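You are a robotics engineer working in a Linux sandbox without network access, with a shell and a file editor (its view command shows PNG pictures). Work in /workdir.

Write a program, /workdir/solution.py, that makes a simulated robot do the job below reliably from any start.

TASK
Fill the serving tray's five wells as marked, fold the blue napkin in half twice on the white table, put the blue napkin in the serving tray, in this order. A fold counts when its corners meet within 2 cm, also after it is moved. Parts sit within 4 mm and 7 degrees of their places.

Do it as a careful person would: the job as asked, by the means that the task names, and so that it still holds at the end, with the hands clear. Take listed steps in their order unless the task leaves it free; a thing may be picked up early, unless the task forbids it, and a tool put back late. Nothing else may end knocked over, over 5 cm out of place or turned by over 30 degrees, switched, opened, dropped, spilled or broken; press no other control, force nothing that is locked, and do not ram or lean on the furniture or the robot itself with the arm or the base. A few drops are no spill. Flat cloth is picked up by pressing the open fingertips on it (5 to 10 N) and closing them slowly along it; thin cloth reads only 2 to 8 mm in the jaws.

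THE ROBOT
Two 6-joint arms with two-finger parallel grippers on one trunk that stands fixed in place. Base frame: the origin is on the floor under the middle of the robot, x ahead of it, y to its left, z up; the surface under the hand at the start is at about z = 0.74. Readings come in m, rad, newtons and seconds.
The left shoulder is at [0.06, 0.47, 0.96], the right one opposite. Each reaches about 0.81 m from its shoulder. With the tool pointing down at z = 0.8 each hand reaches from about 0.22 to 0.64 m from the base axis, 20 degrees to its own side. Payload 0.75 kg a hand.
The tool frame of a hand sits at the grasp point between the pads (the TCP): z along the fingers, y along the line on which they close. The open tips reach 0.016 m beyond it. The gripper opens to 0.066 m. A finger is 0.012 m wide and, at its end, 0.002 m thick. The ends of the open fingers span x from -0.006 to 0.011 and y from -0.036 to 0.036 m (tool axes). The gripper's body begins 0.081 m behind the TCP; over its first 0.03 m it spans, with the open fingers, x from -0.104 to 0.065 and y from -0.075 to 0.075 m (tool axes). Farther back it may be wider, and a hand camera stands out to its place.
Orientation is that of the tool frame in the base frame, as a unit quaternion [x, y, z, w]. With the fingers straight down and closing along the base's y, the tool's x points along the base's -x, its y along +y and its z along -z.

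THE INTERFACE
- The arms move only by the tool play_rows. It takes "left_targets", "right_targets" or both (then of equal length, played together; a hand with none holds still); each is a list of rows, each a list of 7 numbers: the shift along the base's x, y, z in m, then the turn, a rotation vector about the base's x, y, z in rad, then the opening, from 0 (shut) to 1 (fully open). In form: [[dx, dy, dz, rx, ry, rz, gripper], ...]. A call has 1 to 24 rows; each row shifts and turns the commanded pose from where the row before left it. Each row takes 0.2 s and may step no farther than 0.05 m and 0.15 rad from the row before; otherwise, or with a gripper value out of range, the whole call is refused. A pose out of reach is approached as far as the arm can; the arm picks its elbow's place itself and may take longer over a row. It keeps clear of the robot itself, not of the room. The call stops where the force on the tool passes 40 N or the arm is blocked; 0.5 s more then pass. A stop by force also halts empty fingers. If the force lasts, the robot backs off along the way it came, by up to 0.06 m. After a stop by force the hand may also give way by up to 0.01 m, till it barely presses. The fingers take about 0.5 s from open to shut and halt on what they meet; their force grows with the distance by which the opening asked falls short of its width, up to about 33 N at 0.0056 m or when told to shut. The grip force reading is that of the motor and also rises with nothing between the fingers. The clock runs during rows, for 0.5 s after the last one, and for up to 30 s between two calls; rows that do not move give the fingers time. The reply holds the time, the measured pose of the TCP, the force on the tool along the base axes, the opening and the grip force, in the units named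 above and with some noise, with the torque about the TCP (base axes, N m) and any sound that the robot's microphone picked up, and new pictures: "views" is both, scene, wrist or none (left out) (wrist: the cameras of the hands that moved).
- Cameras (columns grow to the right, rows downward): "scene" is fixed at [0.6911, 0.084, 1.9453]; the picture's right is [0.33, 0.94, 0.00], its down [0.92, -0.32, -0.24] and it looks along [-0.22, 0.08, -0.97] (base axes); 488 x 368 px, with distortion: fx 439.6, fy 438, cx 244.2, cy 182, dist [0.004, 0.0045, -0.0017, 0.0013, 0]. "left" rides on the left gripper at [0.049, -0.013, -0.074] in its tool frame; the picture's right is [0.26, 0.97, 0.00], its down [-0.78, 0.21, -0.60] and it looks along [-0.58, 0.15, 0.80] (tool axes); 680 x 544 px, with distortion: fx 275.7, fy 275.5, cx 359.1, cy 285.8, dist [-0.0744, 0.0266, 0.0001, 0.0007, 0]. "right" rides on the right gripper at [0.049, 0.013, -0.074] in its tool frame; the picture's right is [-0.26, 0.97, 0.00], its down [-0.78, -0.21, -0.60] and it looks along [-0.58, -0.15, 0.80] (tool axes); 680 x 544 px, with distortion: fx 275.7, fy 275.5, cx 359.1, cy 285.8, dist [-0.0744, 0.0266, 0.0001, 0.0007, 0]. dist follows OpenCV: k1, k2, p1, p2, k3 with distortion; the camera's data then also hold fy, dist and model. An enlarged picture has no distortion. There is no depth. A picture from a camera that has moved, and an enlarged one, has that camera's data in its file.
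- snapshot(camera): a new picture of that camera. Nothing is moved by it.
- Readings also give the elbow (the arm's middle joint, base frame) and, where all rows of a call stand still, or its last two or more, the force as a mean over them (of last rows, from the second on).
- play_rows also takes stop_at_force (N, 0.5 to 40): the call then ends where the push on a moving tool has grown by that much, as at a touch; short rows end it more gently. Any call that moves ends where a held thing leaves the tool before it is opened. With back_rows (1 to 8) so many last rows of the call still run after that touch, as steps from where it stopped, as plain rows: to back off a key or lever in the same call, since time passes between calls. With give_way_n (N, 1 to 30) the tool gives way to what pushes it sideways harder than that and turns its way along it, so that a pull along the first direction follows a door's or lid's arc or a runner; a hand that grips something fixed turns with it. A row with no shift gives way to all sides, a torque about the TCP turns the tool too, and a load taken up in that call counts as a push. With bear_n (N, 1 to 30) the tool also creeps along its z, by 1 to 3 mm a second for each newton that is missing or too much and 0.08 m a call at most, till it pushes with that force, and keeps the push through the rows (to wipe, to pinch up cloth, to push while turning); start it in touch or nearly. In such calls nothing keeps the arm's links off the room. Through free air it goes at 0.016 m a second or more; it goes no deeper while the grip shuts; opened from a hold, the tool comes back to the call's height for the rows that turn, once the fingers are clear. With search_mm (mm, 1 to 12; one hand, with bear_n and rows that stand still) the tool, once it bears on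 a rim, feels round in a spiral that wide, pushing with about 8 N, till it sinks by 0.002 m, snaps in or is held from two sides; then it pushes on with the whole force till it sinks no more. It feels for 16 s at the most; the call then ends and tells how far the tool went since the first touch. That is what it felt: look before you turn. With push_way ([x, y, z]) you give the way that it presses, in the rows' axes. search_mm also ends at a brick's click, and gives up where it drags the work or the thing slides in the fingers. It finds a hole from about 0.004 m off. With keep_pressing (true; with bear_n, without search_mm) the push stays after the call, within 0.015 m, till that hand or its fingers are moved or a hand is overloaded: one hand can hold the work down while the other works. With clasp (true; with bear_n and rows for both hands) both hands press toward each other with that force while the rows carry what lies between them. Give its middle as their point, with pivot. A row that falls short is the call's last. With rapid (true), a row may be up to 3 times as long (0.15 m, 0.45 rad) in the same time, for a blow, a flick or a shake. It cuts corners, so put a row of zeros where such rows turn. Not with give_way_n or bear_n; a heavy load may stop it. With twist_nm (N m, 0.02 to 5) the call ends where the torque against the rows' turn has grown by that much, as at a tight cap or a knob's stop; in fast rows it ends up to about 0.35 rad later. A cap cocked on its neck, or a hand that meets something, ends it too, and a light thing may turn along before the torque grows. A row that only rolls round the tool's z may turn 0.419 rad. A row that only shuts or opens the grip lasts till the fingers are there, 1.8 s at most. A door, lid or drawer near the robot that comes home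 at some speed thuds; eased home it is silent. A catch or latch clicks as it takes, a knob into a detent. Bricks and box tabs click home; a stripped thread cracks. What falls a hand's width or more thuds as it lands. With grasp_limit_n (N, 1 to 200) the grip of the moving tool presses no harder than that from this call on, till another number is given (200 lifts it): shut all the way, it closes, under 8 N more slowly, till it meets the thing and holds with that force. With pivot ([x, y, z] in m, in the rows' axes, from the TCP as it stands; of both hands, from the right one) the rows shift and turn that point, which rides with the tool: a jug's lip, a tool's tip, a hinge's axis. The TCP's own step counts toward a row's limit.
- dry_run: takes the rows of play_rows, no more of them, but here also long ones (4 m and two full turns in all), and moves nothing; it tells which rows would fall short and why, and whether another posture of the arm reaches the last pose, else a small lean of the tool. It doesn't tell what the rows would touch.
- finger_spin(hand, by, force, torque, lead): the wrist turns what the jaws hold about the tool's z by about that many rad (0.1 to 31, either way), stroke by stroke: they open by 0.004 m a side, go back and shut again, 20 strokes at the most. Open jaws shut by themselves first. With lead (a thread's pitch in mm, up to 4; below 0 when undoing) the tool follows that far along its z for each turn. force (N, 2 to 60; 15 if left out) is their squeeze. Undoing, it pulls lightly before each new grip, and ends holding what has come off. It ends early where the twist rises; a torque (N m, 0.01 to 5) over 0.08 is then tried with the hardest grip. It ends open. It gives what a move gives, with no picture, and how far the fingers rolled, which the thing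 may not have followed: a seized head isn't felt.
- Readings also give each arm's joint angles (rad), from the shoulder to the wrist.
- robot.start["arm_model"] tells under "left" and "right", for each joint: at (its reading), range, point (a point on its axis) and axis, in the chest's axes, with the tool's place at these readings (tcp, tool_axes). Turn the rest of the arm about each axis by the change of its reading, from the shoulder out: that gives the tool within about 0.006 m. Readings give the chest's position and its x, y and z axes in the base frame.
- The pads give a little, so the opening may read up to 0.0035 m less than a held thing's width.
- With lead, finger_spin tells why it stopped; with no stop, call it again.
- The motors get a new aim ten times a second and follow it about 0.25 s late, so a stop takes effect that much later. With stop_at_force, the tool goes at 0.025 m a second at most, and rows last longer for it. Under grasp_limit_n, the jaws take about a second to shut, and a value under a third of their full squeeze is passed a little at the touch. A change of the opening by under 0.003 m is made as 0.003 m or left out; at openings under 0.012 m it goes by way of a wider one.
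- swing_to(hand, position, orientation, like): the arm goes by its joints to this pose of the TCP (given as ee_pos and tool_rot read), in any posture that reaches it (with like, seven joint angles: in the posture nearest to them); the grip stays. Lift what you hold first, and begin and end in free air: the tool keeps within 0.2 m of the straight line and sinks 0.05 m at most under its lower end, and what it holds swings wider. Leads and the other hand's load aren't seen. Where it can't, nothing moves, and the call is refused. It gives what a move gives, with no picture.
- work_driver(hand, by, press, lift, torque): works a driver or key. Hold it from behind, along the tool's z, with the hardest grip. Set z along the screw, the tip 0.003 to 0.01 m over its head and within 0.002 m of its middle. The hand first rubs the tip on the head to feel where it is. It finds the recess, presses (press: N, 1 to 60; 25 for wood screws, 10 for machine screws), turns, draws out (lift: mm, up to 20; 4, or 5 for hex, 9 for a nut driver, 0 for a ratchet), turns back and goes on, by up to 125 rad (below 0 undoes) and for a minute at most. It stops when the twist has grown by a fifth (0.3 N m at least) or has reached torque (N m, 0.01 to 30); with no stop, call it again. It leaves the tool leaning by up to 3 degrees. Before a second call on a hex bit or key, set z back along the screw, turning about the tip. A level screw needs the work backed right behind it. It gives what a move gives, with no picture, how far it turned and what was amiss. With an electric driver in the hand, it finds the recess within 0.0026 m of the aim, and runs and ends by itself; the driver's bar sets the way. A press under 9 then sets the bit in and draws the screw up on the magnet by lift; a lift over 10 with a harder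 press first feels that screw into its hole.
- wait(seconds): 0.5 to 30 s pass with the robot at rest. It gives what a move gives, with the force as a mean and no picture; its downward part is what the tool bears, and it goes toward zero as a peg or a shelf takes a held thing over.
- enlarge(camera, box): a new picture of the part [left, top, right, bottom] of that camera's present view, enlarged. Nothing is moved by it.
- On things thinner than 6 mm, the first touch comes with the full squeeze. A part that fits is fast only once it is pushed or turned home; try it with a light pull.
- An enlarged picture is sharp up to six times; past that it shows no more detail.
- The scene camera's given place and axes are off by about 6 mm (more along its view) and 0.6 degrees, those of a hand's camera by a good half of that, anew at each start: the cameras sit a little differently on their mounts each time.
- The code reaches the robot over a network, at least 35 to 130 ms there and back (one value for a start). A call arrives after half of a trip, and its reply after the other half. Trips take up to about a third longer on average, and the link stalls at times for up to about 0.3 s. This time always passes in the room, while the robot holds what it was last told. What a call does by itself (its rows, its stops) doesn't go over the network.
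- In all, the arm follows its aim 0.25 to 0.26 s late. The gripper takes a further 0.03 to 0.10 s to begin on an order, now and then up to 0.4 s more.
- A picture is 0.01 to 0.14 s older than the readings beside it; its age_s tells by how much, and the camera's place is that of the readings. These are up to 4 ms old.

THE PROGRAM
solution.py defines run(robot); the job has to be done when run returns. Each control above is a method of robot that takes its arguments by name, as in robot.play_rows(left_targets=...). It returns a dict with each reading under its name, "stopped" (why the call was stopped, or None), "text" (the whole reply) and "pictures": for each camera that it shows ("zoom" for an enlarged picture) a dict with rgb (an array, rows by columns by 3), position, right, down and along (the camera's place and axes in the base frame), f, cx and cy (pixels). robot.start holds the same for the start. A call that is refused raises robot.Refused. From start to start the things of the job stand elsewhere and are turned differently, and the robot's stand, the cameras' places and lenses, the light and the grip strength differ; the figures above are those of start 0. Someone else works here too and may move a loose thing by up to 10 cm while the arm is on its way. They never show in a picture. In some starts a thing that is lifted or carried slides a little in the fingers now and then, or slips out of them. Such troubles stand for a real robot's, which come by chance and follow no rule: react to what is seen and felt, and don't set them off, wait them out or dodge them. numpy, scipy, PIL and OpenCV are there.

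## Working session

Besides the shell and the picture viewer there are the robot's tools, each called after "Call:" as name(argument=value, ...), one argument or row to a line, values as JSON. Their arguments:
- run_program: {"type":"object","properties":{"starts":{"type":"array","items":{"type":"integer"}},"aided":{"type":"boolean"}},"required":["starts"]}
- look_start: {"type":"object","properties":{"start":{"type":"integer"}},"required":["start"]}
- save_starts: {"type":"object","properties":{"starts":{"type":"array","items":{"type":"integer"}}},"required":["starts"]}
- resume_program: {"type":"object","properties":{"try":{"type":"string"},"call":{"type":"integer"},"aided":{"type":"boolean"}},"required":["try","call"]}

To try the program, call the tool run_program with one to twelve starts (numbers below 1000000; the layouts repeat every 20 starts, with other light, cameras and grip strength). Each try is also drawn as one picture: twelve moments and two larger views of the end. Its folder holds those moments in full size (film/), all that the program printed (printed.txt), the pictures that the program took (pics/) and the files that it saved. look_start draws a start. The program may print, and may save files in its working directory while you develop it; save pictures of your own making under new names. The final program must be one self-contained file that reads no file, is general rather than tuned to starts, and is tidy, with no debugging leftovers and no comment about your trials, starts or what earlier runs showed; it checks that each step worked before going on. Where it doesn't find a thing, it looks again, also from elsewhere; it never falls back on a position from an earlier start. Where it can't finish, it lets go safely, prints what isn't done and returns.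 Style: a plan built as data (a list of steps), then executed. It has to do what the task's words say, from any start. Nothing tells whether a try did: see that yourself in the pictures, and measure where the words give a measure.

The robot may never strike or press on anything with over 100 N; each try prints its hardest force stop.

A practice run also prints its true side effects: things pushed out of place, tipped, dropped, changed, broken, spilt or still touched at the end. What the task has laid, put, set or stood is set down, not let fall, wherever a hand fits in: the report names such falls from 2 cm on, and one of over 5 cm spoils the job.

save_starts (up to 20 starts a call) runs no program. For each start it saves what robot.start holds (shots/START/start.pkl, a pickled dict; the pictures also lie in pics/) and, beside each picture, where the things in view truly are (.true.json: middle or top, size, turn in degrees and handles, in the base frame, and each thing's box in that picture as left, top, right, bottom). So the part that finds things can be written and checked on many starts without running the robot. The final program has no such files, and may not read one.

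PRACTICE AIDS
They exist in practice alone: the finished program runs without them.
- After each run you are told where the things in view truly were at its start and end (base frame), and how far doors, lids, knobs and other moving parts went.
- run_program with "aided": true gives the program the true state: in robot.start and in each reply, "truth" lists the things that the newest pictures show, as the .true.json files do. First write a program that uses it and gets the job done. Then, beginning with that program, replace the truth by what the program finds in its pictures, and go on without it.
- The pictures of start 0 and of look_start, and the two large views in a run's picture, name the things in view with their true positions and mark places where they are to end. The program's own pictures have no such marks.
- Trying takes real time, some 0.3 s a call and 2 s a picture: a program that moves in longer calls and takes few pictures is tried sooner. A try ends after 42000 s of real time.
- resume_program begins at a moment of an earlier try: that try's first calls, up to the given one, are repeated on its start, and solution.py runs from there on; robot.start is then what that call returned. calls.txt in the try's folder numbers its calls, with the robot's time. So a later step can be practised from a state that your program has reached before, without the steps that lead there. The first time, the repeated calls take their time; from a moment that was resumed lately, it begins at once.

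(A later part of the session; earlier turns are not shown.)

```bash
cd /workdir; cat src/e_fill.py
```

```text
# ---------------------------------------------------------------- filling the wells

DOWN = [0, 0, -1]
YAWS = np.radians(np.arange(0, 360, 12))
PAD = np.array([0.0025, 0.0, 0.0])
CRUISE_Z = TABLE_Z + 0.138
WELL_AIMS = ((0, 0), (0.001, -0.001), (0, 0), (-0.001, 0.001))
PARKS = {"left": ([0.24, 0.56, 1.0], [0.12, 0.70, 1.0]), "right": ([0.24, -0.50, 1.0], [0.12, -0.66, 1.0])}
FURNITURE = np.array([[[-0.3, -0.7, 0.0], [0.19, 0.7, 0.84]], [[0.0, -1.0, 0.0], [1.2, 1.0, TABLE_Z]]])
HAND_BOXES = np.array([[[-0.026, -0.076, -0.098], [0.026, 0.076, -0.068]], [[-0.106, -0.023, -0.135], [-0.03, 0.023, -0.092]],
                       [[0.02, -0.03, -0.088], [0.066, 0.03, -0.062]], [[-0.03, -0.03, -0.23], [0.03, 0.03, -0.098]]])
HAND_POINTS = np.concatenate([grid(*np.linspace(low, high, 5).T) for low, high in HAND_BOXES])


class Cramped(Trouble):
    """There is no room for the hand at a part."""


def finger_points(opening):
    """Points on the fingers and in the space that they close on, in the tool's frame."""
    return np.array([(x, share * (opening / 2 + 0.003 + 0.34 * back), TIP[2] - back) for back in np.arange(0, 0.085, 0.007)
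                     for x in np.linspace(-0.002 - 0.35 * back, 0.009 + 0.2 * back, 3) for share in np.linspace(-1, 1, 5)])


def hand_points(opening):
    """Points on the hand, in the tool's frame."""
    return np.r_[HAND_POINTS, finger_points(opening)]


def cruising(arm, tool):
    """This pose, raised if need be till the hand clears all that stands on the table."""
    return arm.leaning(raised(tool, max(0.0, CRUISE_Z - tool[2, 3])), spare=0.008)


def parked(arm, place):
    return pose(PARKS[arm.name][place], pointing_down(-0.3 * arm.hand))


def park(body, arms, place=0):
    """Takes the hands out of the scene camera's way."""
    body.travel({arm: [cruising(arm, arm.tool), parked(arm, place)] for arm in arms})


def unwind(body, arm):
    """If the forearm is rolled far round, raises the hand with its wrist as it is and swings it to its parking place."""
    if abs(arm.angles[3]) > 1.4:
        angles, tip = arm.angles_for(arm.aim), apply(arm.aim, TIP)
        body.play({arm: arm.wrist_way(angles, angles[3:], np.linspace(tip, [*tip[:2], CRUISE_Z + 0.04], 6))})
        body.swing(arm, arm.reading_for(parked(arm, 0), 1), 1)


def stand_down(body):
    """Sets down what the hands hold, lets go, and takes them away."""
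    holders = {arm: 0.0 for arm in body.arms.values() if arm.opening == 0 and arm.width > THINNEST_HOLD}
    for _ in range(3 if holders else 0):
        body.grip(holders, rows=24, bear_n=2, push_way=DOWN)
    for arm in holders:
        body.grip({arm: min(FULL_OPENING, arm.width + 0.02)}, rows=4)
        body.move({arm: raised(arm.tool, 0.1)}, step=0.02)


class Tray:
    """Where the tray stands and where the top of each part is; the parts' frames are kept in the tray's frame."""

    def __init__(self):
        self.frame, self.tops, self.seated, self.mistakes = np.eye(4), {}, set(), []

    def top(self, part):
        return self.frame @ self.tops[part]

    def seat(self, part):
        """Where the part's top is when it stands in its well."""
        return self.frame @ pose([part.well_x, WELL_Y, WELL_FLOOR + part.height])

    def is_seated(self, view, part):
        top, match = refine_top(view, part, self.seat(part), np.eye(6)[:2], 0.006)
        note("seated?", part.name, round(match, 2), 1e3 * gap(self.seat(part), top)[:2])
        least, farthest = (FAINT_MATCH, 0.0055) if part in self.seated else (FAIR_MATCH, 0.004)
        return match > least and np.linalg.norm(gap(self.seat(part), top)[:2]) < farthest

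    def put(self, part, top):
        self.tops[part] = inverse(self.frame) @ top

    def survey(self, body):
        """Finds the tray and its parts from above, with the arms parked elsewhere if something is missing."""
        for place in range(2):
            park(body, body.arms.values(), place)
            rough = spot_tray(body.scene_view())
            view = body.scene_view(apply(rough, np.c_[CORNER_SIGNS * (TRAY_HALF + 0.04), np.zeros(4)]))
            found = fit_tray(view, rough)
            if found is None:
                continue
            self.frame, shift = found
            body.scene_shift += shift
            view.camera[:3, 3] += shift
            tops = {part: self.seat(part) for part in PARTS if self.is_seated(view, part)}
            self.seated = set(tops)
            for part in PARTS:
                top = None if part in tops else spot_part(view, part, self.frame, tops, self.mistakes)
                if top is not None:
                    tops[part] = top
            self.tops = {part: inverse(self.frame) @ top for part, top in tops.items()}
            if len(tops) == len(PARTS):
                break
        if not self.tops:
            raise Trouble("the tray and its parts are not in sight")
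        return view

    def look(self, body, arm, loose=0.001):
        """The hand camera's picture, placed by the tray's edges in it; None if they are not where they should be."""
        view = body.hand_view(arm)
        for part in self.tops:
            ends = [apply(self.top(part), part.radius * ring(12) - UP * depth) for depth in (0, part.height)]
            cv2.fillConvexPoly(view.hidden, cv2.convexHull(view.project(np.concatenate(ends)).astype(np.int32)), 1)
        for slide in (loose, 0.004):
            moved = arm.take_bearings(view, lambda eye: tray_edges(apply(inverse(self.frame), eye)).moved(self.frame), slide)
            if moved is not None:
                self.frame = moved @ self.frame
                return body.hand_view(arm)
        return None

    def clearance(self, points, apart=None):
        """How near these points come to the tray and the parts other than apart."""
        local = apply(inverse(self.frame), points)
        distances = [box_distance(local, TRAY_BOXES)]
        for part, top in self.tops.items():
            if part != apart:
                x, y, z = apply(inverse(top), local).T
                beyond = np.c_[np.hypot(x, y) - part.radius, z, -z - part.height]
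                distances.append(np.linalg.norm(np.maximum(beyond, 0), axis=1).min())
        return min(distances)


def get_bearings(body, tray):
    """Finds the tray and the parts, learns how the left hand truly lies, and tells the two shakers apart."""
    arm, views = body.left, [tray.survey(body)]
    for turned, aside in ((-0.7, 0.03), (0.7, -0.03), (0.0, 0.06), (-1.4, -0.06)):
        middle = tray.frame[:3, 3] + UP * 0.165
        yaw = arm.bearing(middle) + turned
        over = arm.leaning(pose(middle + aside * np.cross(UP, level(arm.bearing(middle))), pointing_down(yaw)), spare=0.03)
        body.travel({arm: over}, {arm: FULL_OPENING}, views="wrist")
        views += filter(None, [tray.look(body, arm)])
        if len(views) > 2:
            break
    if len(views) < 2:
        raise Trouble("the left hand's camera does not find the tray")
    loose = [part for part in (PEPPER, SALT) if part in tray.tops and part not in tray.seated]
    lights = sorted((side_light(views, part, tray.top(part)), index) for index, part in enumerate(loose))
    note("shakers", lights)
    if len(loose) == 2:
        tray.tops[PEPPER], tray.tops[SALT] = [tray.tops[loose[index]] for _, index in lights]
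    elif loose and not tray.seated & {PEPPER, SALT}:
        tray.tops[SALT if lights[0][0] > 0.24 else PEPPER] = tray.tops.pop(loose[0])


def holding(part, top, axes):
    """The tool's pose when it holds the part whose top is there."""
    return pose(top[:3, 3] - UP * part.depth - axes[:3, :3] @ PAD, axes)


def wide_opening(part):
    return min(FULL_OPENING, 2 * part.radius + 0.022)


def unease(arm, tray, part, tool, opening):
    """What speaks against this pose of the hand at the part: little room and a stretched arm; infinite if it can't be."""
    if arm.span(tool) > LONGEST_SPAN - 0.012:
        return np.inf
    fingers = np.maximum(apply(tool, finger_points(opening)), [-np.inf, -np.inf, TABLE_Z + FLOOR_TOP + 0.014])
    points = np.r_[apply(tool, HAND_POINTS), fingers]
    room = min(tray.clearance(points, part), box_distance(points, FURNITURE))
    if room < 0.002 or not arm.reaches(tool):
        return np.inf
    return 0.008 / min(room, 0.014) + 12 * max(0.0, arm.span(tool) - 0.54)


def repeats(tool, tried):
    """How many of the tried poses are like this one."""
    return sum(np.linalg.norm(gap(tool, other)) < 0.3 for other in tried)


def choose_grips(arm, tray, part, tried):
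    """The tool's axes for taking the part and for seating it: equally leant, in reach, clear, and with a good view.

    Those like the tried ones are shunned.
    """
    landmarks = apply(tray.frame, tray_edges(UP).points)

    def options(top, lean, opening):
        for yaw in YAWS:
            tool = holding(part, top, pointing_down(yaw, lean))
            cost = unease(arm, tray, part, tool, opening)
            if cost < np.inf:
                x, y, z = apply(inverse(tool @ arm.mount), landmarks).T
                in_view = (abs(x) < 1.1 * z) & (abs(y + 0.6 * z) < 0.4 * z)
                yield cost + 20 / (in_view.sum() + 8) + 0.4 * repeats(tool, tried), arm.angles_for(tool)[5], tool

    choices = []
    for lean in np.radians([0, 8, -8, 16, -16, 22, -22, 28, -28, 33, -33, 38, -38, 43, -43]):
        if choices and min(choice[0] for choice in choices) < 1.4 + 1.5 * abs(lean):
            break
        if part.holes and lean < -0.3:
            continue
        places = list(options(tray.seat(part), lean, 2 * part.radius + 0.008))
        for cost, roll, pick in options(tray.top(part), lean, wide_opening(part)) if places else ():
            choices += [(cost + more + 1.5 * abs(lean) + 0.2 * abs(end - roll) + 0.05 * abs(roll - arm.angles[5]), pick, place)
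                        for more, end, place in places if abs(end - roll) < 2.2]
    if not choices:
        raise Cramped(f"there is no room to hold the {part.name}")
    cost, pick, place = min(choices, key=lambda choice: choice[0])
    note("grips", part.name, round(cost, 2), "lean", np.degrees(np.arccos(min(1, -pick[2, 2]))).round(), np.sign(pick[2, 0]), np.degrees([arm.angles_for(t)[5] for t in (pick, place)]), "room", round(1e3 * tray.clearance(apply(pick, hand_points(wide_opening(part))), part)), round(1e3 * tray.clearance(apply(place, hand_points(2 * part.radius + 0.008)), part)))
    return pick, place


def take_part(body, tray, part, axes):
    """Grips the part where it stands; returns the frame of its top in the tool's frame, or None if that failed."""
    arm = body.left

    def over(height):
        return raised(holding(part, tray.top(part), axes), height + part.depth + TIP[2])

    def sight(*searches):
        view, top = tray.look(body, arm) or body.hand_view(arm), tray.top(part)
        for match, reach in searches if shows_top(view, part, top) else ():
            top, score = refine_top(view, part, top, np.eye(6)[:2], reach, match)
            note("sighted", part.name, round(score, 2), 1e3 * gap(tray.top(part), top)[:2], 1e3 * gap(holding(part, top, axes), arm.tool)[:3])
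            if score < LEAST_MATCH:
                tray.mistakes.append(tray.tops[part])
                return False
        tray.put(part, top)
        return True

    body.travel({arm: [cruising(arm, arm.tool), cruising(arm, over(0.02)), over(0.02)]}, {arm: wide_opening(part)}, views="wrist")
    if not sight((top_match, 0.015)):
        return None
    if np.linalg.norm(gap(arm.tool, over(0.02))[:2]) > 0.006:
        body.travel({arm: over(0.016)})
    body.ease(arm, PAD, apply(over(0.005), PAD), 0.012, views="wrist")
    if not sight((top_match, 0.005), (close_match, 0.003)):
        return None
    goal = apply(tray.top(part), -UP * part.depth)
    if not body.ease(arm, PAD, goal, 0.012) and apply(arm.tool, PAD)[2] < goal[2] + 0.005:
        body.grip({arm: 0.0}, rows=3, views="wrist")
        if abs(arm.width - 2 * part.radius + 0.001) < 0.005 and sight((close_match, 0.005)):
            held = inverse(arm.tool) @ tray.top(part); note("off centre", part.name, shows_top(body.hand_view(arm), part, tray.top(part)), 1e3 * apply(held, -UP * part.depth))
            return held if shows_top(body.hand_view(arm), part, tray.top(part)) else pose(-Y * apply(held, -UP * part.depth)) @ held
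        body.grip({arm: wide_opening(part)})
    body.move({arm: raised(arm.tool, 0.04)}, step=0.02)
    return None


def carry_way(arm, tray, part, held, goal, spare=0.012):
    """The lowest way to the goal on which the hand and the part in it clear the other things by spare."""
    foot = apply(held, np.concatenate([part.radius * ring(12) - UP * share * part.height for share in (0, 0.5, 1)]))
    points = np.r_[hand_points(arm.width), foot]
    for height in np.arange(goal[2, 3], goal[2, 3] + 0.09, 0.008):
        ends = [raised(tool, max(0.0, height - tool[2, 3])) for tool in (arm.tool, goal)]
        if min(tray.clearance(apply(tool, points), part) for tool in arm.way_between(*ends, 0.01)[:-1] or ends) > spare:
            break
    return [*ends, goal]


def find_in_hand(view, part, top, across):
    """The frame of the held part's top, expected at top, with across the line on which the fingers close.

    None if the part has tilted or slid too far to be seated.
    """
    keep("hand", view, part, top, across)
    if not shows_top(view, part, top):
        return top
    ways = np.array([[*np.cross(across, UP), 0, 0, 0], [*UP, 0, 0, 0], [0, 0, 0, *(25 * across)]])
    slid, best = refine_top(view, part, top, ways if part.wall else np.eye(6)[:2], 0.008, close_match)
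    same, step = close_match(view, part, top, np.zeros((1, 6)), 0.0008)[0], gap(top, slid)
    note("in hand", round(same, 2), round(best, 2), 1e3 * step)
    if same > max(LEAST_MATCH, 0.8 * best):
        return top
    slight = np.linalg.norm(step[3:]) < 0.06 if part.wall else np.linalg.norm(step[:2]) < 0.003
    return slid if slight and best > LEAST_MATCH else None


def seat_part(body, tray, part, held, axes):
    """Lowers the held part into its well and lets go; False, with the hand raised, if it slides or does not go in."""
    arm, depth = body.left, BLOCK_TOP - WELL_FLOOR

    def over_well():
        top = pose(tray.seat(part)[:3, 3] + UP * (depth + 0.018), axes[:3, :3] @ held[:3, :3])
        return nudged(top, np.r_[0, 0, 0, np.cross(top[:3, 2], UP)]) @ inverse(held)

    def rim():
        return apply(tray.frame, [part.well_x, WELL_Y, BLOCK_TOP])

    def foot():
        """The place of the part's foot from the middle of the well's rim, by a look at both."""
        nonlocal held
        tray.put(part, arm.tool @ held)
        view = tray.look(body, arm) if arm.width > part.radius else None
        top = view and find_in_hand(view, part, arm.tool @ held, arm.tool[:3, 1])
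        if top is None:
            raise Trouble(f"the {part.name} or the tray has moved")
        held = inverse(arm.tool) @ top
        note("foot", part.name, 1e3 * (apply(top, -UP * part.height) - rim()))
        return apply(top, -UP * part.height) - rim()

    def lower(height, aside=0.0):
        body.ease(arm, apply(held, -UP * part.height), rim() + UP * height + aside, 0.004, views="wrist")
        return foot() - aside

    def enters(ahead, across):
        """Lowers the foot at the well's middle, or a little beside it; False if it meets the rim."""
        aside = ahead * np.cross(arm.tool[:3, 1], UP) + across * arm.tool[:3, 1]
        for height in (0.006, 0.004, 0.003, 0.002):
            if np.linalg.norm(lower(height, aside)[:2]) < 0.0008:
                break
        if lower(-0.005, aside)[2] > -0.0025:
            return False
        for _ in range(2):
            reached = lower(0.001 - depth, aside); note("reached", 1e3 * reached)
            if reached[2] < -0.0085:
                return np.linalg.norm(reached[:2]) < 0.003
        return False

    try:
        body.travel({arm: carry_way(arm, tray, part, held, over_well())}, step=0.03, views="wrist")
        if np.linalg.norm(foot()[:2]) > 0.006:
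            body.travel({arm: over_well()})
        lower(0.011)
        if not any(enters(*aim) for aim in WELL_AIMS):
            raise Trouble(f"the {part.name} is caught on the rim")
    except Trouble as trouble:
        print(f"Trying again: {trouble}.")
        note("NOT SEATED", trouble)
        body.move({arm: raised(arm.tool, 0.03)}, step=0.015)
        return False
    body.grip({arm: 2 * part.radius + 0.008}, rows=2)
    body.travel({arm: raised(arm.aim_tool, 0.045)}, step=0.015, views="wrist")
    tray.put(part, tray.seat(part))
    return True


def free_spots(tray, part):
    """The few places on the bay's floor that are farthest from the rim and from the other parts."""
    spots = apply(tray.frame, BAY_MIDDLE + grid(np.linspace(-0.09, 0.09, 5), np.linspace(-0.06, 0.06, 4), [0]))
    others = [tray.top(other)[:3, 3] for other in tray.tops if other != part]
    rooms = np.linalg.norm((spots[:, None] - np.reshape(others, (-1, 3)))[..., :2], axis=2).min(1, initial=0.1)
    return spots[rooms > min(0.08, 0.8 * rooms.max())]


def choose_place(arm, tray, part, start, held, goals):
    """Of the goals (costs and frames for the held part's top), the easiest from start: its cost and the tool's pose."""
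    angles, best = arm.angles_for(start), (np.inf, None)
    tools = [(cost + 2 * np.linalg.norm(gap(start, top @ inverse(held)) * np.repeat([1, 0.1], 3)), top @ inverse(held))
             for cost, top in goals]
    for cost, tool in sorted(tools, key=lambda each: each[0]):
        if cost < best[0]:
            cost += unease(arm, tray, part, tool, FULL_OPENING)
        if cost < best[0]:
            best = min(best, (cost + 0.15 * np.linalg.norm(arm.angles_for(tool) - angles), tool), key=lambda each: each[0])
    return best


def set_down(body, tray, part, held, place):
    """Lowers the held part at the tool's pose place till it touches, lets go and backs off."""
    arm = body.left
    with suppress(Trouble):
        body.travel({arm: carry_way(arm, tray, part, held, raised(place, 0.04), 0.03)}, step=0.03, views="wrist")
        tray.put(part, arm.tool @ held)
        tray.look(body, arm)
        body.travel({arm: raised(place, 0.012)}, step=0.015)
    if arm.width > part.radius:
        body.grip({arm: 0.0}, rows=8 if arm.tool[2, 3] < place[2, 3] + 0.02 else 24, bear_n=2, push_way=DOWN)
    body.grip({arm: min(FULL_OPENING, arm.width + 0.022)}, rows=4)
    body.move({arm: arm.leaning(raised(arm.tool @ pose(-0.035 * UP), 0.02))}, step=0.015, views="wrist")
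    unwind(body, arm)


def put_back(body, tray, part, held):
    """Stands the held part on a free spot in the bay, where it rights itself if it has tilted in the fingers."""
    arm = body.left
    if tray.look(body, arm) is None:
        tray.survey(body)
    goals = [(0.0, standing(part, spot, yaw)) for spot in free_spots(tray, part) for yaw in YAWS]
    place = choose_place(arm, tray, part, arm.tool, held, goals)[1]
    if place is None:
        raise Trouble(f"there is no room to put the {part.name} down")
    set_down(body, tray, part, held, place)


def side_grips(arm, tray, part, top, leans, rolls=(0,), by_ends=False, tried=()):
    """Ways to grip the lying part, easiest first: each a cost, the tool's pose, the held frame and the width to grip."""
    yaw, grips = heading(top[:3, 2]), []
    width, depth = (part.height, part.height / 2) if by_ends else (2 * part.radius, 0.3 * part.height)
    opening, ground = min(FULL_OPENING, width + 0.018), axis_points(part, top)[2, 2] - part.foot
    for lean, roll, side in grid(np.radians(leans), np.radians(rolls), [-1, 1]):
        axes = pointing_down(yaw + (side + 1 + by_ends) * np.pi / 2, side * lean)
        rolled = top @ pose(axes=turn(UP * roll))
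        tool = rolled @ inverse(top) @ pose(apply(top, -depth * UP) - axes @ (TIP - 0.01 * UP), axes)
        tool = raised(tool, max(0.0, ground + 0.001 - apply(tool, finger_points(opening))[:, 2].min()))
        cost = unease(arm, tray, part, tool, opening) + 2 * abs(roll) + 0.5 * by_ends + 1.5 * repeats(tool, tried)
        grips += [(cost, tool, inverse(tool) @ rolled, width)] * bool(cost < np.inf)
    return sorted(grips, key=lambda grip: grip[0])


def choose_righting(arm, tray, part, tried):
    """A grip on the lying part and the tool's pose that stands it up, or else lays it where there is room for that."""
    top, spots, slant = tray.top(part), free_spots(tray, part), 0.35 * np.arctan2(2 * part.foot, part.height)

    def ranked(grips, goals):
        options = [(choose_place(arm, tray, part, pick, held, goals), cost, pick, held, width) for cost, pick, held, width in grips]
        return [(cost + more, pick, held, width, place) for (more, place), cost, pick, held, width in options if more < np.inf]

    leans = np.array([26, 32, 38]) - 0.7 * np.degrees(np.arcsin(top[2, 2]))
    options = ranked(side_grips(arm, tray, part, top, leans, (0, -12, 12), tried=tried)[:6],
                     [(0.0, standing(part, spot, yaw, slant)) for spot in spots for yaw in YAWS])
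    if not any(option[0] < 3.5 for option in options):
        leans = (0, -15, 15, -30, 30)
        grips = side_grips(arm, tray, part, top, leans, (0, -12, 12, -20, 20), tried=tried)[:2]
        grips += side_grips(arm, tray, part, top, leans, by_ends=True, tried=tried)[:2 * (part.height < 0.056)]
        frames = [lying(part, spot, arm.bearing(spot) + np.pi + turned) for spot in spots for turned in (0, -0.7, 0.7, -1.3, 1.3)]
        options += ranked(grips, [(1.5 + grip[0], frame) for frame in frames for grip in side_grips(arm, tray, part, frame, (32,))[:1]])
    if not options:
        raise Cramped(f"the {part.name} has fallen over where the hand cannot take it")
    note("righting", [round(each[0], 2) for each in options])
    return min(options, key=lambda option: option[0])[1:]


def stand_up(body, tray, part, tried):
    """Takes the part that has fallen over and stands it in the bay, if need be by way of a better place to lie."""
    arm = body.left

    def sight(way, opening, refine, reach):
        body.travel({arm: [cruising(arm, arm.tool), cruising(arm, way), way]}, {arm: opening}, views="wrist")
        view = tray.look(body, arm) or body.hand_view(arm)
        top, match, _ = refine(view, part, tray.top(part), tray.frame, reach); note("lying sighted", round(match, 2), 1e3 * gap(tray.top(part), top)); keep("lying", view, part, tray.top(part))
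        if match < FAIR_MATCH:
            tray.mistakes.append(tray.tops[part])
            raise Trouble(f"the {part.name} does not lie where it seemed to")
        tray.put(part, top)

    middle = axis_points(part, tray.top(part))[1]
    yaw = arm.bearing(middle) + wrap(2 * (heading(tray.top(part)[:3, 2]) - arm.bearing(middle)) + np.pi) / 2
    sight(cruising(arm, pose(middle, pointing_down(yaw))), FULL_OPENING, refine_either_way, 0.016)
    for _ in range(3):
        pick, held, width, place = choose_righting(arm, tray, part, tried)
        note("pick lean", np.degrees(np.arccos(-pick[2, 2])).round(), ints(pick[:3, 3]), np.degrees(arm.angles_for(pick)[3:]).round(), "place lean", np.degrees(np.arccos(-place[2, 2])).round(), ints(place[:3, 3]), np.degrees(arm.angles_for(place)[3:]).round(), "width", width, "RELAY" * int(lies(place @ held)))
        opening, in_part = min(FULL_OPENING, width + 0.018), inverse(tray.top(part)) @ pick
        sight(raised(pick, 0.025 + 2 * part.radius), opening, refine_lying, 0.006)
        pick = tray.top(part) @ in_part
        if unease(arm, tray, part, pick, opening) < np.inf:
            break
    else:
        return
    tried.append(pick)
    body.travel({arm: raised(pick, 2 * part.radius)})
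    if not body.move({arm: pick}, step=0.01, rest=1) and arm.tool[2, 3] < pick[2, 3] + 0.005:
        note("at pick", ints(gap(pick, arm.tool)[:3]))
        body.grip({arm: 0.0}, rows=3, views="wrist")
        if abs(arm.width - width + 0.001) < 0.006:
            return set_down(body, tray, part, held, place)
        body.grip({arm: opening})
    body.move({arm: raised(arm.tool, 0.06)}, step=0.02)
    unwind(body, arm)


def rake(body, tray, part):
    """Presses the fingertips astride the lying part and draws it away from the tray's edges, into the open."""
    arm, top, opening = body.left, tray.top(part), max(0.014, 1.1 * part.radius)
    middle = axis_points(part, top)[1]
    inward = unit((apply(tray.frame, BAY_MIDDLE) - middle) * [1, 1, 0])
    shift = inward * (0.055 if ground_height(apply(inverse(tray.frame), axis_points(part, top)))[2] else -0.03)
    tools = [arm.leaning(tip_at(middle + UP * (part.radius + 0.012), pointing_down(heading(way * top[:3, 2]))), spare=0.02)
             for way in (1, -1)]
    tool = min(tools, key=lambda tool: unease(arm, tray, part, tool, opening) + 0.1 * abs(arm.angles_for(tool)[5]))
    body.travel({arm: [cruising(arm, arm.tool), cruising(arm, tool), raised(tool, 0.03)]}, {arm: opening}, views="wrist")
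    tray.look(body, arm)
    body.travel({arm: tool})
    body.grip({arm: opening}, rows=14, bear_n=4, push_way=DOWN, views="wrist"); note("rake", ints(apply(arm.tool, TIP) - middle), ints(shift))
    body.play({arm: straight(arm.aim, pose(shift) @ arm.aim, 0.005)}, bear_n=4, push_way=DOWN, views="wrist")
    body.move({arm: raised(arm.tool, 0.06)}, step=0.02)


def move_to_well(body, tray, part, tried):
    """One go at taking the standing part to its well; if it does not go in, it is stood in the bay again."""
    arm = body.left
    pick, place = choose_grips(arm, tray, part, tried)
    tried += [pick, place]
    held = take_part(body, tray, part, pick)
    if held is None:
        return
    if seat_part(body, tray, part, held, place):
        tray.seated.add(part)
        if not tray.is_seated(tray.look(body, arm) or body.hand_view(arm), part):
            tray.seated.remove(part)
    elif arm.width > part.radius:
        put_back(body, tray, part, held)


def make_room(body, tray, part, waiting):
    """Seats the nearest other part that is not waiting for this one; with none left, draws this one into the open."""
    others = set(tray.tops) - tray.seated - {part, *waiting}
    if others:
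        nearest = min(others, key=lambda other: np.linalg.norm(gap(tray.top(part), tray.top(other))[:2]))
        with suppress(Cramped):
            fill_well(body, tray, nearest, (part, *waiting))
    elif lies(tray.top(part)):
        rake(body, tray, part)
    else:
        raise Cramped(f"there is no room to hold the {part.name}")


def fill_well(body, tray, part, waiting=()):
    """Brings the part into its well; if it is not where it was seen, slides or is lost, it is sought and taken again."""
    tried = []
    for attempt in range(16):
        if attempt:
            get_bearings(body, tray)
        try:
            if part in tray.tops and lies(tray.top(part)):
                print(f"The {part.name} has fallen over.")
                stand_up(body, tray, part, tried)
            elif part in tray.tops and part not in tray.seated:
                move_to_well(body, tray, part, tried)
        except Cramped:
            make_room(body, tray, part, waiting)
        except Trouble as trouble:
            print(f"Trying again: {trouble}.")
            note("NOT SEATED", trouble)
            stand_down(body)
            unwind(body, body.left)
        if part in tray.seated:
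            return
    raise Trouble(f"the {part.name} is not in its well")
```

```bash
cd /workdir; cat src/b_arm.py
```

```text
# ---------------------------------------------------------------- the arms

FULL_OPENING, THINNEST_HOLD = 0.066, 0.0009
TIP = np.array([0.0035, 0.0, 0.016])
FINGER_OUTLINE = np.array([[0.01593, 0.01748, -0.02], [0.00856, 0.0005, 0.01757],
                           [-0.00134, 0.00007, 0.01647], [-0.02433, 0.00638, -0.048]])
FINGER_LOOK = (1.0, 0.9, 0.9, 0.0)
MOVING_JOINTS = [0, 1, 3, 4, 5, 6]
LONGEST_SPAN = 0.586


class Trouble(Exception):
    """A step did not work out."""


def finger_outlines(width):
    return [(FINGER_OUTLINE + [0, width / 2, 0]) * [1, side, 1] for side in (-1, 1)]


def finger_edges(width):
    edges = Edges()
    for outline in finger_outlines(width):
        for index, count in enumerate((14, 5, 20)):
            ends = outline[index:index + 2]
            edges += Edges.line(*(ends if outline[0, 1] > 0 else ends[::-1]), FINGER_LOOK, count)
    return edges


class Arm:
    """One arm: its kinematics, and what the pictures have shown of how its tool truly lies.

    The error of the readings is put down to offsets of the six joints, of the tool on the wrist, and of the whole arm
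    in the scene camera's frame. Each fitted hand picture refines these offsets.
    """

    SPREAD = np.r_[0.012, 0.012, 0.015, 0.03, 0.025, 0.04, [0.001] * 3, 0.004, 0.004, 0.01, 0.015, 0.015, 0.002, 0.012]
    UNEXPLAINED = np.r_[[0.001] * 3, [0.003] * 3]

    def __init__(self, name, start):
        self.name, self.hand = name, 1 if name == "right" else -1
        model = start["arm_model"][name]
        chest = pose(start["chest position"], np.array(start["chest axes"]).T)
        self.joint_points = apply(chest, np.array(model["point"])[MOVING_JOINTS])
        self.joint_axes = unit(np.array(model["axis"])[MOVING_JOINTS] @ chest[:3, :3].T)
        self.rest_angles = np.array(model["at"])[MOVING_JOINTS]
        self.limits = np.array(model["range"])[MOVING_JOINTS]
        self.rest_tool = chest @ pose(model["tcp"], Rotation.from_matrix(np.array(model["tool_axes"]).T).as_matrix())
        self.shoulder = self.joint_points[1]
        self.wrist = apply(inverse(self.rest_tool), self.joint_points[4])
        self.offsets = np.zeros(len(self.SPREAD))
        self.covariance = np.diag(self.SPREAD ** 2)
        self.extra = np.zeros(6)
        self.read(start)
        self.senses = np.zeros(6)
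        self.restart(nudged(self.reading, 0.85 * self.lead(self.angles)))
        self.opening = min(self.width, FULL_OPENING)
        self.mount = inverse(self.reading) @ View(start["pictures"][name]).camera
        self.mount_share = 0.5

    def read(self, reply):
        name = self.name
        self.reading = pose(reply[name + "_ee_pos"], Rotation.from_quat(reply[name + "_tool_rot"]).as_matrix())
        self.angles = np.array(reply[name + "_joint angles"])[MOVING_JOINTS]
        self.width = reply[name + "_width"]
        self.force = np.array(reply.get(name + "_mean force", reply[name + "_contact_force"]))
        self.torque = np.array(reply[name + "_wrist_torque"])

    def restart(self, command):
        """Takes note that the robot holds this command and has come to rest."""
        self.command, self.aim, self.trim = command, self.reading, np.zeros(6)

    def correct(self):
        """Takes what the arm has fallen short of its aim as something to make up for in the next short moves."""
        self.trim, self.aim = self.trim + gap(self.reading, self.aim), self.reading

    def lead(self, angles):
        """How far the command has to be ahead of the reading to make up for weight and for the joints' friction."""
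        tool, slopes = self.kinematics(angles)
        lever = -slopes[2] - np.cross(slopes[3:].T, tool[:3, :3] @ self.wrist)[:, 2]
        sag = [0, 3.02 * lever[1] - 0.23, 0.98 * lever[2] + 0.21, 0, 0.04 - 2.24 * slopes[2, 4], 0]
        slack = np.array([0.25, 0.03 + 1.46 * lever[1], 0.47, 0.12, 0.08, 0.32])
        return slopes @ np.radians(0.9 * slack * self.senses - sag)

    def rows(self, plan, plain):
        """The rows of play_rows for a list of readings with their openings, and the command after each of them.

        Plain rows keep the lead as it is. A row that moves the fingers gets a small shift, or it would wait for them.
        """
        rows, commands, aim, angles, opening = [], [self.command], self.aim, self.angles_for(self.aim), self.opening
        for reading, width in plan:
            if plain:
                command = nudged(reading, gap(self.aim, self.command))
            else:
                before, angles = angles, self.angles_for(reading)
                self.senses = np.clip(self.senses + wrap(angles - before) / 0.001, -1, 1)
                self.trim *= np.exp(-np.linalg.norm(gap(aim, reading)[:3]) / 0.1)
                command = nudged(reading, self.lead(angles) + self.trim)
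            step = gap(commands[-1], command)
            if len(plan) > 2 and width != opening and np.linalg.norm(step[:2]) < 0.00095:
                step[:2] += unit(reading[:2, 0]) * np.copysign(0.001, step[:2] @ reading[:2, 0])
            step /= max(1.0, np.linalg.norm(step[:3]) / 0.0495, np.linalg.norm(step[3:]) / 0.148)
            rows.append([*step.tolist(), float(np.clip(width / FULL_OPENING, 0, 1))])
            commands.append(nudged(commands[-1], step))
            aim, opening = reading, width
        return rows, commands[1:]

    def kinematics(self, angles):
        """The tool's pose at these joint angles, and how it moves with each of them."""
        frame, axes, points = np.eye(4), [], []
        for axis, point, change in zip(self.joint_axes, self.joint_points, angles - self.rest_angles):
            axes.append(frame[:3, :3] @ axis)
            points.append(apply(frame, point))
            rotation = cv2.Rodrigues(axis * change)[0]
            frame = frame @ pose(point - rotation @ point, rotation)
        tool = frame @ self.rest_tool
        return tool, np.r_[np.cross(axes, tool[:3, 3] - points).T, np.transpose(axes)]

    def angles_for(self, tool, wrist=None):
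        """The joint angles that give this pose, with the elbow up and the wrist bent down (1), up (-1) or as it is."""
        reach = apply(tool, self.wrist) - self.shoulder
        rest_reach = self.joint_points[4] - self.shoulder
        swing = wrap(heading(reach) - heading(rest_reach)) * self.joint_axes[0, 2]
        angles = np.r_[self.rest_angles[0] + swing, 0.3, 1.6, 0.0, 1.2, 0.0]
        angles[5] = turn_vector(tool[:3, :3] @ self.kinematics(angles)[0][:3, :3].T) @ self.kinematics(angles)[1][3:, 5]
        for _ in range(14):
            reached, slopes = self.kinematics(angles)
            step = np.linalg.solve(slopes.T @ slopes + 1e-5 * np.eye(6), slopes.T @ gap(reached, tool))
            angles = angles + step / max(1.0, 2.5 * abs(step).max())
            if abs(step).max() < 2e-4:
                break
        if angles[4] * (wrist or self.angles[4]) < 0:
            angles[3:] = angles[3:] * [1, -1, 1] + [np.pi, 0, np.pi]
        return np.r_[angles[:3], wrap(angles[3:])]

    def bring(self, angles, joints, point, target):
        """Changes these three of the angles till the point, given in the tool's frame, is at the target."""
        for _ in range(5):
            tool, slopes = self.kinematics(angles)
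            moves = slopes[:3, joints] + np.cross(slopes[3:, joints].T, tool[:3, :3] @ point).T
            angles[joints] += np.linalg.solve(moves.T @ moves + 1e-5 * np.eye(3), moves.T @ (target - apply(tool, point)))
        return self.kinematics(angles)[0]

    def wrist_way(self, angles, wrist_angles, tips):
        """Readings that take the fingertips through these points while the wrist's joints turn evenly to these angles."""
        angles, way = angles.copy(), []
        for tip, wrist in zip(tips, np.linspace(angles[3:], wrist_angles, len(tips) + 1)[1:]):
            angles[3:] = wrist
            way.append(self.bring(angles, [0, 1, 2], TIP, tip))
        return way

    def way_between(self, start, end, step):
        """Poses on the straight way from after start up to end; a wide turn goes the way round that the wrist allows."""
        way, angles = [start], [self.angles_for(tool) for tool in (start, end)]
        stages = int(abs(angles[1][5] - angles[0][5]) // 1.8) * 2
        for share in np.arange(1, stages) / max(stages, 1):
            turned = self.kinematics(angles[0] + share * (angles[1] - angles[0]))[0]
            way += straight(way[-1], pose(between(start, end, share)[:3, 3], turned), step)
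        return way[1:] + straight(way[-1], end, step)

    def route(self, tools, step):
        """Readings that lead through these true poses."""
        way = [self.aim]
        for tool in tools:
            way += self.way_between(way[-1], self.reading_for(tool), step)
        return way[1:]

    def span(self, tool):
        """How far the arm is stretched; a wrist below the shoulder counts for more, as the shoulder nears its stop."""
        reach = apply(tool, self.wrist) - self.shoulder - self.shift
        return np.linalg.norm(reach) + 0.28 * max(0.0, -reach[2])

    @property
    def shift(self):
        """Where the base's origin lies by the scene camera's reckoning."""
        return self.offsets[12:15]

    def bearing(self, point):
        return heading(point - self.shoulder)

    def reaches(self, tool, spare=0.0):
        if self.span(tool) > LONGEST_SPAN - spare:
            return False
        angles = self.angles_for(self.reading_for(tool))
        return bool((angles > self.limits[:, 0] + 0.12).all() and (angles < self.limits[:, 1] - 0.12).all())

    def leaning(self, tool, axis=None, spare=0.0):
        """This pose, leant about the fingertips (and about the axis, if given) just enough to be in reach."""
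        tip = apply(tool, TIP)
        axis = np.cross(UP, level(self.bearing(tip))) if axis is None else axis
        options = [nudged(tool, np.r_[0, 0, 0, axis * angle * way], tip)
                   for angle in np.arange(0, 1.0, 0.01) for way in (1, -1)]
        fitting = [option for option in options if self.span(option) <= LONGEST_SPAN - spare]
        return fitting[0] if fitting else min(options, key=self.span)

    def effects(self, reading, angles):
        """How each of the offsets shifts and turns the tool."""
        axes = np.kron(np.eye(2), reading[:3, :3])
        about_up = np.r_[np.cross(UP, reading[:3, 3] - [0.5, 0.1, 0]), UP]
        return np.c_[self.kinematics(angles)[1], axes, np.eye(6)[:, :3], about_up]

    @property
    def tool(self):
        """Where the tool truly is."""
        return nudged(self.reading, self.effects(self.reading, self.angles) @ self.offsets + self.extra)

    @property
    def aim_tool(self):
        """Where the tool would truly be, had it reached its aim."""
        return nudged(self.tool, gap(self.reading, self.aim))

    def reading_for(self, tool, wrist=None):
        """The reading at which the tool truly has this pose."""
        error = self.effects(tool, self.angles_for(tool, wrist)) @ self.offsets + self.extra
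        return nudged(tool, -error)

    def find_mount(self, view):
        """Finds where the hand camera sits on the tool from the outline of the fingers."""
        edges = finger_edges(self.width)
        across, along = np.arange(-0.010, 0.0101, 0.0014), np.arange(-0.018, 0.0181, 0.003)
        shifts = grid(across, across, along) @ self.mount[:3, :3].T
        rough = best_camera(view, edges, self.mount, np.zeros(3), np.c_[shifts, 0 * shifts], 4)
        spread = np.r_[[0.006] * 3, [0.005] * 3]
        fit = Fit(view, lambda x: edges, lambda x: nudged(self.mount, x * spread), gap(self.mount, rough) / spread)
        if fit.share > self.mount_share and fit.count > 40:
            self.mount, self.mount_share = nudged(self.mount, fit.x * spread), fit.share

    def view(self, picture):
        """A hand picture with the camera's true pose as far as known, and the fingers marked as hiding the rest."""
        view = View(picture)
        if self.mount_share < 0.75 and self.width > 0.06:
            self.find_mount(view)
        view.camera = self.tool @ self.mount
        for back, tip, far_tip, root in finger_outlines(self.width):
            outline = np.r_[np.linspace(tip + 1.8 * (back - tip), tip, 8),
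                            np.linspace(far_tip, far_tip + 1.3 * (root - far_tip), 8)]
            pixels = view.project(outline, self.mount)
            border = view.size[0] * (tip[1] > 0)
            rest = [[pixels[-1, 0], 2 * view.size[1]], [border, 2 * view.size[1]], [border, pixels[0, 1]]]
            cv2.fillPoly(view.hidden, [np.r_[pixels, rest].astype(np.int32)], 1)
        view.hidden = cv2.dilate(view.hidden, np.ones((5, 5)))
        return view

    def take_bearings(self, view, edges_from, loose=0.0):
        """Refines the offsets from known edges in a hand picture; edges_from(eye) gives those seen from there.

        The thing with these edges may have slid by about the distance loose. Returns how it has moved, or None if
        the edges are not found.
        """
        effects = self.effects(self.reading, self.angles)
        root = np.linalg.cholesky(self.covariance)
        expected = effects @ self.offsets
        tool = nudged(self.reading, expected)
        slides = loose * np.eye(6)[:, [0, 1, 5]] * [1, 1, 3]
        steps = np.c_[effects @ root, np.diag(self.UNEXPLAINED), slides]
        camera, guess = tool @ self.mount, np.zeros(steps.shape[1])
        edges = edges_from(camera[:3, 3])
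        doubt = np.linalg.norm(steps, axis=1)
        rough = camera
        if doubt[3:].max() > 0.02 or doubt[:3].max() > 0.006:
            shifts, turns = np.arange(-0.036, 0.0361, 0.006), np.arange(-0.12, 0.121, 0.03)
            rough = best_camera(view, edges, camera, tool[:3, 3], grid(shifts, shifts, [0], [0], [0], turns), 5)
        if doubt[3:].max() > 0.012 or doubt[:3].max() > 0.003:
            shifts, turns = np.array([-0.005, 0, 0.005]), np.arange(-0.03, 0.031, 0.015)
            rough = best_camera(view, edges, rough, tool[:3, 3], grid(shifts, shifts, shifts, turns, turns, turns), 3)
            guess = np.linalg.pinv(steps) @ gap(tool, rough @ inverse(self.mount))
        fit = Fit(view, lambda x: edges, lambda x: nudged(self.reading, expected + steps @ x) @ self.mount, guess)
        note("bearings", self.name, fit.count, round(fit.share, 2), round(np.linalg.norm(fit.x), 1), 1e3 * (steps @ fit.x), 1e3 * fit.x[-3:] * loose)
        if fit.count < 25 or fit.share < (0.3 if np.linalg.norm(fit.x) < 2 else 0.55) or np.linalg.norm(fit.x) > 6:
            return None
        size = len(self.offsets)
        self.offsets = self.offsets + root @ fit.x[:size]
        self.covariance = root @ fit.covariance[:size, :size] @ root.T + np.diag((0.01 * self.SPREAD) ** 2)
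        self.extra = self.UNEXPLAINED * fit.x[size:size + 6]
        view.camera = self.tool @ self.mount
        return nudged(np.eye(4), -slides @ fit.x[-3:], self.tool[:3, 3])


def between(start, end, share):
    return nudged(start, share * gap(start, end))


def straight(start, end, step):
    """Poses from after start up to end, no farther apart than step."""
    way = gap(start, end)
    count = int(max(1, np.ceil(np.linalg.norm(way[:3]) / step), np.ceil(np.linalg.norm(way[3:]) / 0.14)))
    return [nudged(start, way * (index + 1) / count) for index in range(count)]


def raised(tool, height):
    return pose(tool[:3, 3] + UP * height, tool)


def tip_at(point, axes):
    """The tool pose that puts the middle between the fingertips at this point."""
    return pose(point - axes[:3, :3] @ TIP, axes)


class Body:
    """The robot: moves its arms to true poses and takes its pictures."""

    def __init__(self, robot):
        self.robot = robot
        self.arms = {name: Arm(name, robot.start) for name in HANDS}
        self.left, self.right = self.arms["left"], self.arms["right"]
        self.overview = View(robot.start["pictures"]["scene"])
        self.scene_shift = np.zeros(3)
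        self.pictures = {}
        for arm in self.arms.values():
            arm.view(robot.start["pictures"][arm.name])

    def play(self, ways, openings=None, **options):
        """Plays a list of readings for each arm, a row each; returns why the arms stopped early, if they did.

        An arm's opening is one number, reached gradually, or a list with one for each row. Where an arm falls a
        little short of a row, the remaining rows are played all the same.
        """
        count = max(len(way) for way in ways.values())
        plans = {}
        for arm, way in ways.items():
            opening = (openings or {}).get(arm, arm.opening)
            widths = opening if np.ndim(opening) else np.linspace(arm.opening, opening, count + 1)[1:]
            plans[arm] = list(zip(way + way[-1:] * (count - len(way)), widths))
        done = 0
        while done < count:
            last = min(done + 24, count)
            parts = {arm: arm.rows(plan[done:last], "bear_n" in options) for arm, plan in plans.items()}
            reply = self.robot.play_rows(**{arm.name + "_targets": rows for arm, (rows, _) in parts.items()},
                                         **{key: options[key] for key in options if last == count or key != "views"})
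            short = re.search(r"out of reach.*?row (\d+)", reply["text"])
            played = int(short.group(1)) if short else last - done
            done += played
            self.pictures = reply["pictures"]
            for arm in self.arms.values():
                arm.read(reply)
            for arm, plan in plans.items():
                (arm.aim, arm.opening), arm.command = plan[done - 1], parts[arm][1][played - 1]
            trace(self, reply, plans)
            astray = max(np.linalg.norm(gap(arm.reading, arm.aim)[:3]) for arm in plans)
            for arm in plans:
                if reply["stopped"] or "bear_n" in options or f"{arm.name} hand out of" in reply["text"]:
                    arm.restart(arm.reading)
            if reply["stopped"]:
                return reply["stopped"]
            if short and astray > 0.04:
                raise Trouble("a pose is out of the arm's reach")
        return None

    def move(self, goals, openings=None, step=0.04, rest=0, **options):
        """Moves each arm through its true pose or list of them; the arms start together."""
        ways = {arm: arm.route(goal if isinstance(goal, list) else [goal], step) for arm, goal in goals.items()}
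        return self.play({arm: way + way[-1:] * rest for arm, way in ways.items()}, openings, **options)

    def glide(self, arm, tools, step, **options):
        """Moves through true poses near the straight wrist, in more rows where the joints have to turn fast."""
        coarse = [arm.aim] + arm.route(tools, step)
        changes = abs(np.diff([arm.angles_for(tool) for tool in coarse], axis=0)).max(1)
        way = [between(start, end, share) for start, end, change in zip(coarse, coarse[1:], changes)
               for share in np.linspace(0, 1, int(min(5, change // 0.22 + 1)) + 1)[1:]]
        stopped = self.play({arm: way + way[-1:]}, **options)
        arm.correct()
        return stopped

    def swing(self, arm, reading, wrist):
        """Goes by the joints to a reading, with the wrist bent down (1) or up (-1)."""
        angles = arm.angles_for(reading, wrist)
        arm.senses = np.clip(arm.senses + (angles - arm.angles) / 0.001, -1, 1)
        command = nudged(reading, arm.lead(angles))
        reply = self.robot.swing_to(hand=arm.name, position=command[:3, 3].tolist(),
                                    orientation=Rotation.from_matrix(command[:3, :3]).as_quat().tolist(),
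                                    like=np.insert(angles, 2, 0.0).tolist())
        self.pictures = {}
        arm.read(reply)
        arm.aim = reading
        trace(self, reply, [arm])
        arm.restart(arm.reading if reply["stopped"] else command)
        if reply["stopped"] or arm.angles[4] * wrist < 0:
            raise Trouble("the wrist did not turn over")

    def grip(self, openings, rows=1, **options):
        return self.play({arm: [arm.aim] * rows for arm in openings}, openings, **options)

    def travel(self, goals, openings=None, **options):
        """Moves through free air and notes how far each arm fell short."""
        stopped = self.move(goals, openings, rest=1, **options)
        if stopped:
            raise Trouble(f"an arm was stopped on its way ({stopped})")
        for arm in goals:
            arm.correct()

    def ease(self, arm, point, target, step=0.006, **options):
        """Brings a point of the tool's frame to a target near by, with the shoulder's lift and the wrist alone.

        The tool tilts a little, but no stiff joint has to turn back against its friction.
        """
        angles, start, shift = arm.angles_for(arm.aim), apply(arm.aim, point), target - apply(arm.aim_tool, point)
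        shares = np.linspace(0, 1, int(np.linalg.norm(shift) / step) + 2)[1:]
        way = [arm.bring(angles, [1, 3, 4], point, start + share * shift) for share in shares]
        stopped = self.play({arm: way + way[-1:]}, **options)
        arm.correct()
        return stopped

    def hand_view(self, arm):
        """What the hand camera shows now."""
        if arm.name not in self.pictures:
            self.pictures.update(self.robot.snapshot(camera=arm.name)["pictures"])
        return arm.view(self.pictures[arm.name])

    def scene_view(self, points=None):
        """A new picture from the scene camera, enlarged round the points if there are any."""
        if points is None:
            view = View(self.robot.snapshot(camera="scene")["pictures"]["scene"])
        else:
            pixels = self.overview.project(points)
            low = np.clip(pixels.min(0), 0, self.overview.size - 20)
            high = np.clip(pixels.max(0), low + 20, self.overview.size)
            view = View(self.robot.enlarge(camera="scene", box=[int(v) for v in (*low, *high)])["pictures"]["zoom"])
        view.camera[:3, 3] += self.scene_shift
        return view
```

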